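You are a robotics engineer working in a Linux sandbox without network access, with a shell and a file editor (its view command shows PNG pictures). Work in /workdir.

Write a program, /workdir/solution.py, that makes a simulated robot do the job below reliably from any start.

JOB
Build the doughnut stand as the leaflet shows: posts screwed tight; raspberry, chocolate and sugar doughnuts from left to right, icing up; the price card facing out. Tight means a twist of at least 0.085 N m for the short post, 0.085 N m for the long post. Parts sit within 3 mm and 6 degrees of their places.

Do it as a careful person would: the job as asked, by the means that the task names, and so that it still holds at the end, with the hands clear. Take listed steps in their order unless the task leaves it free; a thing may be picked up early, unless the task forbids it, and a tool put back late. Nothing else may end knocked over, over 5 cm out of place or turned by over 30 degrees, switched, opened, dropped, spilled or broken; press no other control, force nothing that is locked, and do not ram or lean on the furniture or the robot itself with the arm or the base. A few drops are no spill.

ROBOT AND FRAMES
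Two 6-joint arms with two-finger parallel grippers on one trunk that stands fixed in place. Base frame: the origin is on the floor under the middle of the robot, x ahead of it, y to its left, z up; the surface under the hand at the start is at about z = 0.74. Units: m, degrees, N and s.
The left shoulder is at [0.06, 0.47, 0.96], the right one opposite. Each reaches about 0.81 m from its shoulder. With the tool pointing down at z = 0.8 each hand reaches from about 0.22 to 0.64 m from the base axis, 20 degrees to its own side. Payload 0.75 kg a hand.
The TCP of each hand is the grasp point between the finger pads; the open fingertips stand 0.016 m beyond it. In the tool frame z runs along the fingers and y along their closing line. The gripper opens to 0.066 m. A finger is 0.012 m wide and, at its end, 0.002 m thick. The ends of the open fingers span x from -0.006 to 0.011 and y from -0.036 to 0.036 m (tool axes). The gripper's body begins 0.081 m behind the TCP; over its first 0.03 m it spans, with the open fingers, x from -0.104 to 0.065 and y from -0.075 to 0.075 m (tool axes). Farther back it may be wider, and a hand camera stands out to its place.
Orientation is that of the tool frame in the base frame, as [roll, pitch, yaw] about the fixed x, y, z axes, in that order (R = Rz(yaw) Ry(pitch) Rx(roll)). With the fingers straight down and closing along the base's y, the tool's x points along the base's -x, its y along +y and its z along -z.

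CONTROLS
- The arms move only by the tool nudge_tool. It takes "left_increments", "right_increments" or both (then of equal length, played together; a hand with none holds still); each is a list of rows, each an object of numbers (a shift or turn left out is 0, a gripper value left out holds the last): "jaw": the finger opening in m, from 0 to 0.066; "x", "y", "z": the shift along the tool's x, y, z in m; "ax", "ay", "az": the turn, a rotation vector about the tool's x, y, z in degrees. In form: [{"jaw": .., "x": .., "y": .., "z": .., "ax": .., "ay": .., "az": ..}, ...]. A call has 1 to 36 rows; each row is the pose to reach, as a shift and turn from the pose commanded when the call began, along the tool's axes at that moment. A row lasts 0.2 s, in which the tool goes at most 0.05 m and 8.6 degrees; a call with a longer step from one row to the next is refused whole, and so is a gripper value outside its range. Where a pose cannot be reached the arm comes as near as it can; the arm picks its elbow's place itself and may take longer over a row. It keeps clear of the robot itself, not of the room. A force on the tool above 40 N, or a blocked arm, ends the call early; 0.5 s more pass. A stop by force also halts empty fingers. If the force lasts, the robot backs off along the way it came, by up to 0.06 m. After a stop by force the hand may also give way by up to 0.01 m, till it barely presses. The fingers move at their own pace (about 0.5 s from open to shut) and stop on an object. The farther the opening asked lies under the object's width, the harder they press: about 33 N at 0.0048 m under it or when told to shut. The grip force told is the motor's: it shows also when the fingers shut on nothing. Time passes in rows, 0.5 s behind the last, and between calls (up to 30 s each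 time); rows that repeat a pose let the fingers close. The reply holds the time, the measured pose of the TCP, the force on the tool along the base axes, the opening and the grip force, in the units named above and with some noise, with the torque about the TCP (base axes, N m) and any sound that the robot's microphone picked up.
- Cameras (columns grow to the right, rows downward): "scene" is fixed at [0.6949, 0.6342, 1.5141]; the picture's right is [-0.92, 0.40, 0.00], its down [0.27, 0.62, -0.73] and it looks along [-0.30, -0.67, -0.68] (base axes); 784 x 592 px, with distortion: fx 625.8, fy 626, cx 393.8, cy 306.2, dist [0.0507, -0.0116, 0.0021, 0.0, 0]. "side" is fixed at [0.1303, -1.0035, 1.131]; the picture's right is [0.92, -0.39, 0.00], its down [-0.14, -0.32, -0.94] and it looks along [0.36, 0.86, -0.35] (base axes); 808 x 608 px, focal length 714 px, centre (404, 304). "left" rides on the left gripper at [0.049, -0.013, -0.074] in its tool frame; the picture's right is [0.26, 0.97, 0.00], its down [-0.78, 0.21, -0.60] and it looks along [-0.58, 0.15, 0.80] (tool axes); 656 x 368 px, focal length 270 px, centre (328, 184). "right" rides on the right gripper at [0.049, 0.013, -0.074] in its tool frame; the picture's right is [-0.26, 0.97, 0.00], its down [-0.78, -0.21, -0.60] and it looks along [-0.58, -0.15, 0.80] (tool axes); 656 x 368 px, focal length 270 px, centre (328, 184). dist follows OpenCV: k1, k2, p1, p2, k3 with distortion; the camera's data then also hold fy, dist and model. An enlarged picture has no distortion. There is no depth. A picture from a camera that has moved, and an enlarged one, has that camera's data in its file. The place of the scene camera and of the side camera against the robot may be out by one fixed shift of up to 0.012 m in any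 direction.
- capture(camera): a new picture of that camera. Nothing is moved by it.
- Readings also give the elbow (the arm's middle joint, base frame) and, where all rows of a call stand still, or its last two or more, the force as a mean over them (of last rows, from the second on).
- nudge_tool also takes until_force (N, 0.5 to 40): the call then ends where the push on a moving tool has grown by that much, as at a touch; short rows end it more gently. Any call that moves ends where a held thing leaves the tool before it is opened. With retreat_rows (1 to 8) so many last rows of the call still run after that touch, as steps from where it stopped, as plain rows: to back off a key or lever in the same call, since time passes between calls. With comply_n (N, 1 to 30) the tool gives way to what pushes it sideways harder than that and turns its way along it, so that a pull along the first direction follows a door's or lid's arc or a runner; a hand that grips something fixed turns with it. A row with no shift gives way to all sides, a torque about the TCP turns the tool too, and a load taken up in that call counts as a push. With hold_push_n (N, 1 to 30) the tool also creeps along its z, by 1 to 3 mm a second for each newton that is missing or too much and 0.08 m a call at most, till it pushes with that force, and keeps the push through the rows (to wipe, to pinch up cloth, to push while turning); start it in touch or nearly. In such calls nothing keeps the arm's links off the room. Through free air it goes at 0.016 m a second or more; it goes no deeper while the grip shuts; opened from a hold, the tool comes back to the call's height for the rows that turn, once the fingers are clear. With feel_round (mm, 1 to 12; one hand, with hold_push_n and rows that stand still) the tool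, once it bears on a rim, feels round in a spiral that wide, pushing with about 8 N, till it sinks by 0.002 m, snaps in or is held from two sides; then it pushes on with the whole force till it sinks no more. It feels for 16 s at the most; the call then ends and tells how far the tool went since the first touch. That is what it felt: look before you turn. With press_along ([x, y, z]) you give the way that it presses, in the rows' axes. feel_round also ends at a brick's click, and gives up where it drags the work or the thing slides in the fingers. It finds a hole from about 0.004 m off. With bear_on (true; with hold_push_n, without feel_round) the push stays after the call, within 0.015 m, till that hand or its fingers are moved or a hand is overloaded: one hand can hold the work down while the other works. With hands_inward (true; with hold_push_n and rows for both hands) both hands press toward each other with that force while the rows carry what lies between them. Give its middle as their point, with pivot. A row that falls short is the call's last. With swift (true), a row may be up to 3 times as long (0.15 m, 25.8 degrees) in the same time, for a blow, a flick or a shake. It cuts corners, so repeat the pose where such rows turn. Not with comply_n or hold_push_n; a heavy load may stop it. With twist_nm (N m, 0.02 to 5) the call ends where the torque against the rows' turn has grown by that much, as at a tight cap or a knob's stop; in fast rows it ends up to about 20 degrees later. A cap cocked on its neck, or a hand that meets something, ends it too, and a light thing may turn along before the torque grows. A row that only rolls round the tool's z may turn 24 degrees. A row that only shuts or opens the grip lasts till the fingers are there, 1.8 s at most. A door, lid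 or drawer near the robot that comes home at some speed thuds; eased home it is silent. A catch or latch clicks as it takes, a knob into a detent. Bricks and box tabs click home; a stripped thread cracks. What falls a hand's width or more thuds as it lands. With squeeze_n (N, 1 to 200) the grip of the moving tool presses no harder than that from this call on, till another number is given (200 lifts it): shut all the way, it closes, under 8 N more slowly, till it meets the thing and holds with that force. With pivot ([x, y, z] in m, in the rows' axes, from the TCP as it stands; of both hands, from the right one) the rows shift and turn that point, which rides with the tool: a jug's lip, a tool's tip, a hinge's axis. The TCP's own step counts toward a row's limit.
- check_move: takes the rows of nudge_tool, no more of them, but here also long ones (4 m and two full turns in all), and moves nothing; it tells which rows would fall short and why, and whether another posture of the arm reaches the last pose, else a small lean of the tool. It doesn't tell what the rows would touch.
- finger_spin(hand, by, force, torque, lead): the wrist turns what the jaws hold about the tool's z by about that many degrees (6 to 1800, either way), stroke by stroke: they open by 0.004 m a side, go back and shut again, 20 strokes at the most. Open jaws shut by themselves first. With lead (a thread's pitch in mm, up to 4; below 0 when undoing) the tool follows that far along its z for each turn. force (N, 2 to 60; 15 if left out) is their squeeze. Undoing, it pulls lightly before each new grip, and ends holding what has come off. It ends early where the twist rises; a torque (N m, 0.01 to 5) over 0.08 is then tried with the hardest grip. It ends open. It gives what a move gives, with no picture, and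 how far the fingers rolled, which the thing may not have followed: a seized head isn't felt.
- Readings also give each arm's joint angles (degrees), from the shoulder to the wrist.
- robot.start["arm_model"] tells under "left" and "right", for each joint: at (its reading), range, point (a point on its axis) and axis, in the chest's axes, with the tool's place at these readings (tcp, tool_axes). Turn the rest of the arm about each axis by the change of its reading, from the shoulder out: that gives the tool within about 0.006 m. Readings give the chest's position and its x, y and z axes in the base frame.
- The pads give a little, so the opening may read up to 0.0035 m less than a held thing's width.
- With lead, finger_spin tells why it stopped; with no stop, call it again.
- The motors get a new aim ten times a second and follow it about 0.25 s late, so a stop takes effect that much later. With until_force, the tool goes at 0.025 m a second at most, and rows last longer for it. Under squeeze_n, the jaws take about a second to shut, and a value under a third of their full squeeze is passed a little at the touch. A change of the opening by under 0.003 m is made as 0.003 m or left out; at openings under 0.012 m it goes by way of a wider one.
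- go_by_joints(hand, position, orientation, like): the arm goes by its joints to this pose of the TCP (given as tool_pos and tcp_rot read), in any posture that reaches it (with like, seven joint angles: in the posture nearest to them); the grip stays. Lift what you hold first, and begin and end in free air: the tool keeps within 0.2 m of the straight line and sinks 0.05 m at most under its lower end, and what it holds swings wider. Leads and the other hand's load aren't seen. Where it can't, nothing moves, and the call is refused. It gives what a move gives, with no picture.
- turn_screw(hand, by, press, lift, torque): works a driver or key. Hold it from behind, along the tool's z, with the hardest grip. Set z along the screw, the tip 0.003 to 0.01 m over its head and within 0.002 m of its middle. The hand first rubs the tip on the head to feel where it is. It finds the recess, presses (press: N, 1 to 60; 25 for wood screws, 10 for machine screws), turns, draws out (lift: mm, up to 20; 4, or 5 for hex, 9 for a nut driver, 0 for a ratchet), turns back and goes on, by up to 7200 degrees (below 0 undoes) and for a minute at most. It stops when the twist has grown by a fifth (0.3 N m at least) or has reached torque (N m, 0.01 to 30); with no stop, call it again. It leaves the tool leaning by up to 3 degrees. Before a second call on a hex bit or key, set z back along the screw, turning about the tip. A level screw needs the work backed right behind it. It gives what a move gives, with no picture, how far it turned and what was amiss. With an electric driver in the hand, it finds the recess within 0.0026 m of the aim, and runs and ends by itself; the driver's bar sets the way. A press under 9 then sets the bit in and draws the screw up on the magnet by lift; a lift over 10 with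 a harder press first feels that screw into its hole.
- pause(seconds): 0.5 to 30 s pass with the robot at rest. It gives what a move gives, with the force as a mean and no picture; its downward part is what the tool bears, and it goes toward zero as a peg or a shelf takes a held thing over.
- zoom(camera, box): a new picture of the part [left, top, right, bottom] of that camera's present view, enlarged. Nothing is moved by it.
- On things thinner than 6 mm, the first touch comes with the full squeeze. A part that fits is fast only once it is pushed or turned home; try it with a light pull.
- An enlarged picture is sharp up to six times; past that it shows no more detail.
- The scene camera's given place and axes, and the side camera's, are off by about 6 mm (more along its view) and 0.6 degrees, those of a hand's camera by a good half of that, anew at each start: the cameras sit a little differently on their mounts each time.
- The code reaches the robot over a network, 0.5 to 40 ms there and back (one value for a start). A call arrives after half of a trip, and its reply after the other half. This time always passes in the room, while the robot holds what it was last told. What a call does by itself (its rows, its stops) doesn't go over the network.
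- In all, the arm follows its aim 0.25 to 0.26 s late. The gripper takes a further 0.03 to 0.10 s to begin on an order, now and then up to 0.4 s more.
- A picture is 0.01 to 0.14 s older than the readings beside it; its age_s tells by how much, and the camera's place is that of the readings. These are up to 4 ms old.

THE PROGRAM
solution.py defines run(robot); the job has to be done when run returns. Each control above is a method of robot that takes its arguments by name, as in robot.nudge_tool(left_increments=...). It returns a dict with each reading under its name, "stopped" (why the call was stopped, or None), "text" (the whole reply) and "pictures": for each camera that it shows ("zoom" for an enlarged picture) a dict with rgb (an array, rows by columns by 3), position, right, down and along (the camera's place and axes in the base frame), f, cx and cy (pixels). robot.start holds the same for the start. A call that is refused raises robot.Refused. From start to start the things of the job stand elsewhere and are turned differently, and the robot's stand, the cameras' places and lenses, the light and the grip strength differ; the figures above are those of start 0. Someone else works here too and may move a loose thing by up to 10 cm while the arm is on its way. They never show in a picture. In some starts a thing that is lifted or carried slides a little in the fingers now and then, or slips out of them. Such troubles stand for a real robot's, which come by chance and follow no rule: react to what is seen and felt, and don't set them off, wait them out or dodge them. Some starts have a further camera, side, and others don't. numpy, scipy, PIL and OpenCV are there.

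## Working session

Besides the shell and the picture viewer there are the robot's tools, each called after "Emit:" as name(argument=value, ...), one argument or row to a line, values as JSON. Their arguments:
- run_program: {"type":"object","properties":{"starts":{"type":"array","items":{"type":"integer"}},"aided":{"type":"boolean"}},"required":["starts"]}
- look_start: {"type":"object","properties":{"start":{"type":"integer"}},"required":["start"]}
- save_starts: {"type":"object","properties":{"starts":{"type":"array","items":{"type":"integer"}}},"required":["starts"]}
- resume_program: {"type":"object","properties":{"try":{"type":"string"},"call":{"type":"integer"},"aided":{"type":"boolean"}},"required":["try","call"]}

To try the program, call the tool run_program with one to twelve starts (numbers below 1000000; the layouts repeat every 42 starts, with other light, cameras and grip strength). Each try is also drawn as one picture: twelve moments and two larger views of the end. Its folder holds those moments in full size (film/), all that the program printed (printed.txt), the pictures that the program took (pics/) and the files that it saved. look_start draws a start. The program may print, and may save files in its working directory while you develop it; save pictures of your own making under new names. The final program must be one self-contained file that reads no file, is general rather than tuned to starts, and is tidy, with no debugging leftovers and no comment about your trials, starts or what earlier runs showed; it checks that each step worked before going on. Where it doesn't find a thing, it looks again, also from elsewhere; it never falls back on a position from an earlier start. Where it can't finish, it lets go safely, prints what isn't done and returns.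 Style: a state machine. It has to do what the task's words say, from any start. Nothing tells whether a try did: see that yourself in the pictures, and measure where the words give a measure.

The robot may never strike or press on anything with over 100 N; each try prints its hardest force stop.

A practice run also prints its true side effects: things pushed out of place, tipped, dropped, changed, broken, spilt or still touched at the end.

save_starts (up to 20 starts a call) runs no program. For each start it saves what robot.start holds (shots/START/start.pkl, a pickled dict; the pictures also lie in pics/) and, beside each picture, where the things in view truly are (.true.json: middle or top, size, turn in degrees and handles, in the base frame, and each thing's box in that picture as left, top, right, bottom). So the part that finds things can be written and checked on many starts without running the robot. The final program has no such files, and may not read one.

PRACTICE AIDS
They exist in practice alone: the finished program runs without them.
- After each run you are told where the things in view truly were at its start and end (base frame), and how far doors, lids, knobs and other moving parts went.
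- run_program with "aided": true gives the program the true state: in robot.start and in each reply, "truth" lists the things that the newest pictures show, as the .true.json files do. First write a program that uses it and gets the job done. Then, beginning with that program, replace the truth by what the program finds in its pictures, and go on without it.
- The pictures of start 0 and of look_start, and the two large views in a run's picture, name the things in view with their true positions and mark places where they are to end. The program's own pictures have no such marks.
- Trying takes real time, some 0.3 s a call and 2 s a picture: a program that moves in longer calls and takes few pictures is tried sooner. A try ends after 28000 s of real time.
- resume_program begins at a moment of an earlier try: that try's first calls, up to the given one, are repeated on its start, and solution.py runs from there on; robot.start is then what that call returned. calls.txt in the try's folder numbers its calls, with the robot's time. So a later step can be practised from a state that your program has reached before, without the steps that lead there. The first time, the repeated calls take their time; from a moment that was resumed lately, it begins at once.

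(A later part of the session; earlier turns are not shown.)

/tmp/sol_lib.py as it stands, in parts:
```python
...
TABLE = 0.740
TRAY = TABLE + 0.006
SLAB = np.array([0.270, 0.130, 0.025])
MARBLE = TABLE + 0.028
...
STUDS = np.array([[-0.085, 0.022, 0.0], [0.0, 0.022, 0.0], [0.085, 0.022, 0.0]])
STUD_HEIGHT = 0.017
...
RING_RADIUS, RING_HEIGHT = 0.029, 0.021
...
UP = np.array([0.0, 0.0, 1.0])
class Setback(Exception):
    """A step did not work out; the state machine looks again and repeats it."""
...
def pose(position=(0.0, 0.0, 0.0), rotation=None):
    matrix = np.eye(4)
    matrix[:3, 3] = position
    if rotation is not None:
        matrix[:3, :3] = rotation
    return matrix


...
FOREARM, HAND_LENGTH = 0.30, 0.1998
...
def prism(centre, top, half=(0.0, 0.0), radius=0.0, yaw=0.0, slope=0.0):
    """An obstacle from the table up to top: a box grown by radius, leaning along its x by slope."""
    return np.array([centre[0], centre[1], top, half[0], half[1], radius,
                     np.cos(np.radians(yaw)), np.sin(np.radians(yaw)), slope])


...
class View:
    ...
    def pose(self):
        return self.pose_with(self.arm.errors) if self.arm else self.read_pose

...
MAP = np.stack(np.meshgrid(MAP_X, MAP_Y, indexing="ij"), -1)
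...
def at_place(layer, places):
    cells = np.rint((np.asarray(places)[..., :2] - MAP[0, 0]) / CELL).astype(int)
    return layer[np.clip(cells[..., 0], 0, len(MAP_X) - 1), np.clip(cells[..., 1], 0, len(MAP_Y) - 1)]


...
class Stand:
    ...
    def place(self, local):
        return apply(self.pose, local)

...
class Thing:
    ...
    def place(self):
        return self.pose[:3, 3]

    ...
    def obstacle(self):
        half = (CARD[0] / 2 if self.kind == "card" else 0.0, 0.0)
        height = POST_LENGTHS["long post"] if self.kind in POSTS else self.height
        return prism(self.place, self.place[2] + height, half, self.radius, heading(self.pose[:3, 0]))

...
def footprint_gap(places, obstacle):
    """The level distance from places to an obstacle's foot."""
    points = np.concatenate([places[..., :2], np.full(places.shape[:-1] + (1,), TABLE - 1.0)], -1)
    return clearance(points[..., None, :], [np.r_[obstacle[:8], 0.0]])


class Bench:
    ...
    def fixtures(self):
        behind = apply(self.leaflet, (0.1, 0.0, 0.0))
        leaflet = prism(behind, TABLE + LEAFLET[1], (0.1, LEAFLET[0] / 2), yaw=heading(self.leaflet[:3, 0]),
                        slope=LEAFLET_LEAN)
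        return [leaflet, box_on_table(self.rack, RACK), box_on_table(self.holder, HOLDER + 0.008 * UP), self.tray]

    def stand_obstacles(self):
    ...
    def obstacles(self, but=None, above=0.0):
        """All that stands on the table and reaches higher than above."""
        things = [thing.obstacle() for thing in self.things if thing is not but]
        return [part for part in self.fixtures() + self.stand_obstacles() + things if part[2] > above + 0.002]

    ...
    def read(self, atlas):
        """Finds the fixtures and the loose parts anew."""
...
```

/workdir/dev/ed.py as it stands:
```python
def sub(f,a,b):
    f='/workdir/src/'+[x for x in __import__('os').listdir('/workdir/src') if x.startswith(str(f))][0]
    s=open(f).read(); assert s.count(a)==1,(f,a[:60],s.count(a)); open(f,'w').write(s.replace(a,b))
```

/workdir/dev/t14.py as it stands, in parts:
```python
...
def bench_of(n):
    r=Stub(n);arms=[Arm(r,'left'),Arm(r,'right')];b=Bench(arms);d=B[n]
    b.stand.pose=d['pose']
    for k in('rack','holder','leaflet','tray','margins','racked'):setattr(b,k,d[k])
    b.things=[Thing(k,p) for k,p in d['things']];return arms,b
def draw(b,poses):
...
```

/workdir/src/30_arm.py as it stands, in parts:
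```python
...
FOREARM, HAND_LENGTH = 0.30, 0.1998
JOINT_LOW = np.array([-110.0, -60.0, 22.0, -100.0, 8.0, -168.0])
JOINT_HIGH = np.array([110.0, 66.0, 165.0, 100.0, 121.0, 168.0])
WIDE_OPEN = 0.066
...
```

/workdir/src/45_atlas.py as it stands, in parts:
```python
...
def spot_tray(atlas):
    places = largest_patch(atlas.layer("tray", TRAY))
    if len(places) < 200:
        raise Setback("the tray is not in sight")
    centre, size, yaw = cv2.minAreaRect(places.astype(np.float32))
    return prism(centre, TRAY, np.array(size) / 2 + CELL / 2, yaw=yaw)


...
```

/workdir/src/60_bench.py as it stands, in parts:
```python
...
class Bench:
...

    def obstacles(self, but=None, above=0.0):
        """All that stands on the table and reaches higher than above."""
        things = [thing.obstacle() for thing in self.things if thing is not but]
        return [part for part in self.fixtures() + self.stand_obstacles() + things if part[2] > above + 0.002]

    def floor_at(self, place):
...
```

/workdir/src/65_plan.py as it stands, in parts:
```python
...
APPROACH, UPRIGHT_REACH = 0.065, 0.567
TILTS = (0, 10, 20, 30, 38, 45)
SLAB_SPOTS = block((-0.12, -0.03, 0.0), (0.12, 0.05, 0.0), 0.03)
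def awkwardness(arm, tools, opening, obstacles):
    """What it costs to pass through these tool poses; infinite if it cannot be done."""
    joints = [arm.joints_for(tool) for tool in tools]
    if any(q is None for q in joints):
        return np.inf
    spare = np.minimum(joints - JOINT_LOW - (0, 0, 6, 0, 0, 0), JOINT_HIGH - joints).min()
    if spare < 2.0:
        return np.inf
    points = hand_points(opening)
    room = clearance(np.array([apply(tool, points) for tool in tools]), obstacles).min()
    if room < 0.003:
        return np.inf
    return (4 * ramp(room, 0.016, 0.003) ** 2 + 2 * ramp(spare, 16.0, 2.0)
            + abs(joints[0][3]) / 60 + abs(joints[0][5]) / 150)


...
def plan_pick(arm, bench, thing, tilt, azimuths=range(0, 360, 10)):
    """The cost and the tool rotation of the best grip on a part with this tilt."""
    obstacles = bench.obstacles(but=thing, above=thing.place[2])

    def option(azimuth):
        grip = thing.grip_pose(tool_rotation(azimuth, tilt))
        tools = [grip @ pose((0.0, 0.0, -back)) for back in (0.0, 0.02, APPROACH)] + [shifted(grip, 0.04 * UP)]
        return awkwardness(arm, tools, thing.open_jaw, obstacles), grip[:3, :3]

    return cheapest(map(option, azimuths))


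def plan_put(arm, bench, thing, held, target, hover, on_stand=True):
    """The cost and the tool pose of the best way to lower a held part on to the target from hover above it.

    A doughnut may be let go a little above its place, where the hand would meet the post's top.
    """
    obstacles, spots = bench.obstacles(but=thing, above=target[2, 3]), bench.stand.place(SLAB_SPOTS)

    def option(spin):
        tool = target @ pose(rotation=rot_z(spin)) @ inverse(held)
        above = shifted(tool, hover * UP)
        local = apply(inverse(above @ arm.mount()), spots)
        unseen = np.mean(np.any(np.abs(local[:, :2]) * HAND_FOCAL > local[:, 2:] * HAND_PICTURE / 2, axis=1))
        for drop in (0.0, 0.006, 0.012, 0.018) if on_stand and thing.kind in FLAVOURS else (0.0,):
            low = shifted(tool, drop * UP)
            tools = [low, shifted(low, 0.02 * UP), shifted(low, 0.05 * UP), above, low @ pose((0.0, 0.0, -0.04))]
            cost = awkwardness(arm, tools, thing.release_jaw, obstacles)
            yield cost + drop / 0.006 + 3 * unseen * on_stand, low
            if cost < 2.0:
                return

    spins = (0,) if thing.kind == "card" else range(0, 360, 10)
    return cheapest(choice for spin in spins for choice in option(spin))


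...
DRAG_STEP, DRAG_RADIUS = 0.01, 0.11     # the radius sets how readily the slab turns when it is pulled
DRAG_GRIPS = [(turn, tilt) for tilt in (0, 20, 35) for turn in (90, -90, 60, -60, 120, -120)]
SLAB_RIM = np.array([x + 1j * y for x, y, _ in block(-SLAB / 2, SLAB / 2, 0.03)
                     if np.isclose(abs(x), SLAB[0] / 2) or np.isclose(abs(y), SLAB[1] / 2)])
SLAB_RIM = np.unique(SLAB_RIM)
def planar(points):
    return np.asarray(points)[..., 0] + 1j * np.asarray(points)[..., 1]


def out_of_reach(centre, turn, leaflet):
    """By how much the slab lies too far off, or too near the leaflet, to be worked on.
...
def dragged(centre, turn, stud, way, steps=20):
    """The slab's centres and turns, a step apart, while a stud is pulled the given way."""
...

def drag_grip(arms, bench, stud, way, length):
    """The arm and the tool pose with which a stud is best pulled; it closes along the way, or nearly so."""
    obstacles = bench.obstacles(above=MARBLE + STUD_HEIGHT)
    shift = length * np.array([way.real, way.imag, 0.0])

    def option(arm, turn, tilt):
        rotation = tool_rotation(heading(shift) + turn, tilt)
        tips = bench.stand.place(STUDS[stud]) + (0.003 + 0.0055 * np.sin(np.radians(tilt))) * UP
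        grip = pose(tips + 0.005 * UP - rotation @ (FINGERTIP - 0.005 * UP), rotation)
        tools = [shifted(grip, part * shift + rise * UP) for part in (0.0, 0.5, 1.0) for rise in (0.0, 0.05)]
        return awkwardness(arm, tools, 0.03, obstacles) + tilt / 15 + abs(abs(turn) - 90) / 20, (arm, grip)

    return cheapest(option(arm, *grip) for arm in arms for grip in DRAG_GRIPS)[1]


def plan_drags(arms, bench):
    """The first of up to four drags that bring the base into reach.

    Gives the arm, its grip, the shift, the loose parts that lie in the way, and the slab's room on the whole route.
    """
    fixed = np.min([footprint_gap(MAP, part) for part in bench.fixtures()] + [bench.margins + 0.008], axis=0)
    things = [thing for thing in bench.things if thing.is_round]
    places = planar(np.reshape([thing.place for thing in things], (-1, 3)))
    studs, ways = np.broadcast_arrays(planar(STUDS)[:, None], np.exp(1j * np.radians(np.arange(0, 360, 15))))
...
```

```bash
cd /workdir/dev && python3 - <<'E'
from ed import sub
sub(30,"JOINT_HIGH = np.array([110.0, 66.0,","JOINT_HIGH = np.array([110.0, 69.5,")
sub(30,"JOINT_LOW = np.array([-110.0, -60.0, 22.0, -100.0, 8.0,","JOINT_LOW = np.array([-110.0, -60.0, 22.0, -100.0, 6.0,")
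sub(65,"TILTS = (0, 10, 20, 30, 38, 45)","TILTS = (0, 10, 20, 30, 38, 45, 50)")
sub(65,"if spare < 2.0:","if spare < 1.5:")
sub(60,'''    def obstacles(self, but=None, above=0.0):
        """All that stands on the table and reaches higher than above."""
        things = [thing.obstacle() for thing in self.things if thing is not but]
        return [part for part in self.fixtures() + self.stand_obstacles() + things if part[2] > above + 0.002]
''','''    def obstacles(self, but=None, under=None):
        """All that stands on the table, but one thing and what lies under the given place."""
        parts = self.fixtures() + self.stand_obstacles() + [thing.obstacle() for thing in self.things if thing is not but]
        return [part for part in parts if under is None or part[2] > under[2] + 0.002 or footprint_gap(under, part) > -0.002]
''')
sub(45,"return prism(centre, TRAY, np.array(size)","return prism(centre, (TABLE + TRAY) / 2, np.array(size)")
sub(65,"obstacles = bench.obstacles(but=thing, above=thing.place[2])","obstacles = bench.obstacles(but=thing, under=thing.place)")
sub(65,"bench.obstacles(but=thing, above=target[2, 3])","bench.obstacles(but=thing, under=target[:3, 3])")
sub(65,"obstacles = bench.obstacles(above=MARBLE + STUD_HEIGHT)","obstacles = bench.obstacles(under=bench.stand.place(STUDS[stud] + STUD_HEIGHT * UP))")
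s=open('/workdir/src/65_plan.py').read()
i=s.index('def plan_drags');s=s[:i]+'''class DragSearch:
    """Seeks up to four drags that bring the base into reach, keeping a margin to all that has to stay put."""

    def __init__(self, arms, bench, margin, overhang):
        self.arms, self.bench, self.margin = arms, bench, margin
        self.start = planar(bench.stand.pose[:3, 3]), planar(bench.stand.pose[:3, 0])
        self.gaps = np.min([footprint_gap(MAP, part) for part in bench.fixtures()] + [bench.margins + margin + overhang], axis=0)
        self.things = [thing for thing in bench.things if thing.is_round]
        self.places = planar(np.reshape([thing.place for thing in self.things], (-1, 3)))
        self.studs, self.ways = np.broadcast_arrays(planar(STUDS)[:, None], np.exp(1j * np.radians(np.arange(0, 360, 15))))
        x, y, yaw = np.mgrid[-35:36, -35:36, -36:37]
        centres, turns = self.start[0] + 0.01 * (x + 1j * y), self.start[1] * np.exp(1j * np.radians(5 * yaw))
        self.to_go = 0.01 * ndimage.distance_transform_edt(~(self.arrived(centres, turns) & (self.room(centres, turns) >= margin)))

    def arrived(self, centres, turns):
        return out_of_reach(centres, turns, self.bench.leaflet) < -0.008

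    def room(self, centres, turns):
        rim = centres[..., None] + turns[..., None] * SLAB_RIM
        return at_place(self.gaps, np.stack([rim.real, rim.imag], -1)).min(-1)

    def nearness(self, centres, turns):
        local = (self.places - centres[..., None]) / turns[..., None]
        return np.hypot(np.maximum(np.abs(local.real) - SLAB[0] / 2, 0), np.maximum(np.abs(local.imag) - SLAB[1] / 2, 0))

    def cell(self, centre, turn):
        shift = (centre - self.start[0]) / 0.01
        return tuple(np.clip(np.rint([shift.real + 35, shift.imag + 35, np.angle(turn / self.start[1], deg=True) / 5 + 36]),
                             0, np.array(self.to_go.shape) - 1).astype(int))

    def grippable(self, starts, ends):
        """Whether one arm with one grip reaches both ends of a pull."""
        can = np.zeros(ends.shape, bool)
        for arm in self.arms:
            for turn, tilt in DRAG_GRIPS:
                wrist = planar(arm.shoulder) + HAND_LENGTH * np.sin(np.radians(tilt)) * self.ways * np.exp(1j * np.radians(turn))
                can |= (np.abs(starts - wrist) < 0.575)[..., None] & (np.abs(ends - wrist[..., None]) < 0.575)
        return can

    def expand(self, cost, centre, turn, swept, route):
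        """All that one more drag leads to, each with whether it is in reach."""
        centres, turns = dragged(centre, turn, self.studs, self.ways)
        here = np.array([centre]), np.array([turn])
        free = self.room(centres, turns) >= min(self.margin, self.room(*here)[0] - 0.001)
        free = np.logical_and.accumulate(free, axis=-1) & self.grippable(centre + turn * self.studs, centres + turns * self.studs[..., None])
        free[..., 0] = False
        met = self.nearness(centres, turns) < np.minimum(RING_RADIUS + 0.014, self.nearness(*here)[0] - 0.002)
        met = np.logical_or.accumulate(met, axis=-2)
        costs = cost + 1 + 8 * DRAG_STEP * np.arange(centres.shape[-1]) + 1.2 * (met & ~swept).sum(-1)
        arrived = self.arrived(centres, turns)
        for index in map(tuple, np.argwhere(free)):
            run = np.s_[index[0], index[1], :index[2] + 1]
            leg = (index[0], self.ways[index[:2]], centres[run], turns[run], met[index])
            yield arrived[index], (costs[index], centres[index], turns[index], swept | met[index], route + [leg])

    def routes(self):
        """Routes into reach, the cheapest first. A leg is a stud, a way, the slab's poses and the parts it meets."""
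        frontier, plans, visited = [(0.0, *self.start, np.zeros(len(self.things), bool), [])], [], set()
        for _ in range(4):
            reached = [entry for node in frontier for entry in self.expand(*node)]
            plans += [node for arrived, node in reached if arrived]
            bound, frontier = min((node[0] for node in plans), default=np.inf), []
            underway = [(self.cell(*node[1:3]), node) for arrived, node in reached if not arrived and node[0] + 1 < bound]
            for cell, node in sorted(underway, key=lambda entry: entry[1][0] + 45 * self.to_go[entry[0]]):
                if len(frontier) < 60 and tuple(np.array(cell) // 2) not in visited:
                    visited.add(tuple(np.array(cell) // 2))
                    frontier.append(node)
        return [node[-1] for node in sorted(plans, key=lambda node: node[0])]


def plan_drag(arms, bench):
    """The next drag: the arm, its grip, the shift, the loose parts in its way, and the lane of the whole route."""
    for margin, overhang in ((0.016, -0.008), (0.008, 0.01), (0.003, 0.04)):
        search = DragSearch(arms, bench, margin, overhang)
        for route in search.routes()[:200]:
            stud, way, centres, _, met = route[0]
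            shift = DRAG_STEP * len(centres) / np.ceil(len(centres) / 10) * np.array([way.real, way.imag, 0.0])
            grip = drag_grip(arms, bench, stud, shift)
            if grip is not None:
                lane = [prism((centre.real, centre.imag), MARBLE, SLAB[:2] / 2, yaw=np.angle(turn, deg=True))
                        for leg in route for centre, turn in zip(leg[2][::-2], leg[3][::-2])]
                return *grip, shift, [search.things[k] for k in np.flatnonzero(met)], lane
    raise Setback("there is no way to drag the base into reach")


'''
s=s.replace("def drag_grip(arms, bench, stud, way, length):","def drag_grip(arms, bench, stud, shift):").replace("    shift = length * np.array([way.real, way.imag, 0.0])\n","")
open('/workdir/src/65_plan.py','w').write(s)
s=open('t14.py').read().replace("plan_drags","plan_drag").replace("b.things=[Thing","b.tray[2]=.743;b.things=[Thing");open('t14.py','w').write(s)
E
python3 t14.py; python3 t16.py
```

```text
18: F(disc r t10 c1.5) D(l s1 0.08 t35) D(l s1 0.08 t0) OK 3.3
23: D(l s2 0.08 t20) D(r s0 0.04 t35) F(disc l t0 c0.2) D(l s0 0.06 t20) D(l s0 0.05 t20) OK 4.5
1: D(l s1 0.05 t20) D(l s1 0.06 t0) OK 0.8
13: D(l s0 0.02 t0) OK 0.7
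2: F(disc l t0 c0.6) D(r s1 0.06 t20) D(r s1 0.08 t20) D(l s1 0.08 t0) OK 3.7
12: F(disc l t0 c0.9) D(l s1 0.09 t20) D(l s1 0.03 t0) OK 2.7
19: D(r s2 0.09 t35) F(disc l t0 c0.2) D(l s2 0.09 t20) D(l s2 0.09 t0) OK 3.4
28: D(l s1 0.10 t20) F(disc l t0 c0.3) D(l s1 0.05 t0) OK 2.8
18: |di l0:0.8 |di l0:0.3 |di l0:0.7 |lo l0:0.2 |sh l0:0.9 |sh l0:0.1 |ra r20:3.1 |ra r10:2.2 |ra r10:3.2 |ch Fr0:0 l0:7.1d18 |ch r30:10.2d6 |ch r30:7.3 |ch r30:7.2 |su Fr0:1 l0:2.1d6 |su Fr0:1 l0:0.8 |su Fr0:1 l0:0.7 |ca l0:3.1 15
23: |di l0:0.6 |di l0:0.6 |di r0:0.8 |lo l10:2.2 |sh l0:0.6 |sh l0:1.2 |ra Fr0:3 l30:5.4 |ra Fr0:4 l20:4.8 |ra Fr38:8 l20:4.8 |ch r30:11.0d18 |ch r30:7.9 |ch r30:6.2 |ch r30:6.0 |su r10:2.5d6 |su r10:1.3 |su r30:4.7 |ca l0:2.8 9
1: |di l0:0.0 |di l0:0.3 |di l0:1.4 |lo l10:1.9 |sh l10:1.1 |sh l10:1.7 |ra r30:3.8 |ra r30:4.8 |ra r30:5.0 |ch Fr0:1 l20:7.9 |ch Fr0:1 l10:3.9d6 |ch Fr0:2 l10:2.5 |ch Fr20:3 l0:2.2 |su Fr0:2 l10:3.4d6 |su Fr0:5 l10:2.3 |su Fr38:7 l10:2.1 |ca l0:2.8 17
13: |di l0:0.2 |di l0:0.8 |di Fl38:8 Fr20:3 r0:0.7 |lo l10:2.5 |sh l0:1.1 |sh l10:3.2 |ra Fr0:6 l30:6.8 |ra r30:11.3d6 |ra r30:10.8 |ch r20:7.3 |ch r20:4.5 |ch r20:4.0 |ch r10:4.2 |su r0:1.7d6 |su r0:0.4 |su Fr45:6 r0:0.7 |ca l0:2.4 11
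2: |di l0:0.3 |di l0:0.1 |di l0:0.5 |lo l10:1.6 |sh l10:1.4 |sh l10:2.2 |ra r10:2.6d6 |ra r10:1.4 |ra r10:2.3 |ch Fr0:2 l20:7.3 |ch r30:9.1d12 |ch r30:6.5 |ch r30:5.9 |su Fr0:2 l10:3.2d6 |su Fr0:3 l10:2.0 |su Fr0:5 l10:1.9 |ca l0:3.1 16
12: |di l10:2.5 |di Fl20:4 l0:0.7 |di Fr45:10 l10:1.0 |lo l0:0.3 |sh l10:2.5 |sh l0:0.1 |ra r0:1.5d6 |ra r0:0.4 |ra r20:2.6 |ch r10:7.6d18 |ch r0:3.2d6 |ch r10:2.0 |ch r0:1.8 |su Fr0:5 Fr10:6 l30:6.3 |su r20:11.1d18 |su r20:9.2d6 |ca l0:3.4 16
19: |di l0:0.4 |di l0:0.1 |di l0:0.3 |lo l10:1.5 |sh l10:2.3 |sh l20:2.5 |ra r10:4.1d6 |ra r10:3.5 |ra r20:5.8 |ch Fr0:1 l10:7.2d18 |ch Fr0:1 l0:2.8d6 |ch Fr0:1 l0:1.0 |ch Fr0:1 l0:0.7 |su Fr0:1 l0:2.3d6 |su Fr0:1 l0:1.0 |su Fr0:1 l0:0.9 |ca l0:3.1 23
28: |di l0:0.1 |di l0:0.4 |di l0:0.7 |lo l0:0.4 |sh l0:0.2 |sh l10:1.8 |ra r30:4.3 |ra r30:5.2 |ra r30:5.1 |ch Fr0:1 l10:7.6d18 |ch Fr0:1 l10:3.5 |ch Fr0:1 l10:2.0 |ch Fr0:1 l0:1.6 |su Fr0:1 l10:3.1d6 |su Fr0:5 l0:2.1 |su Fr30:5 l10:1.9 |ca l0:2.7 22
```

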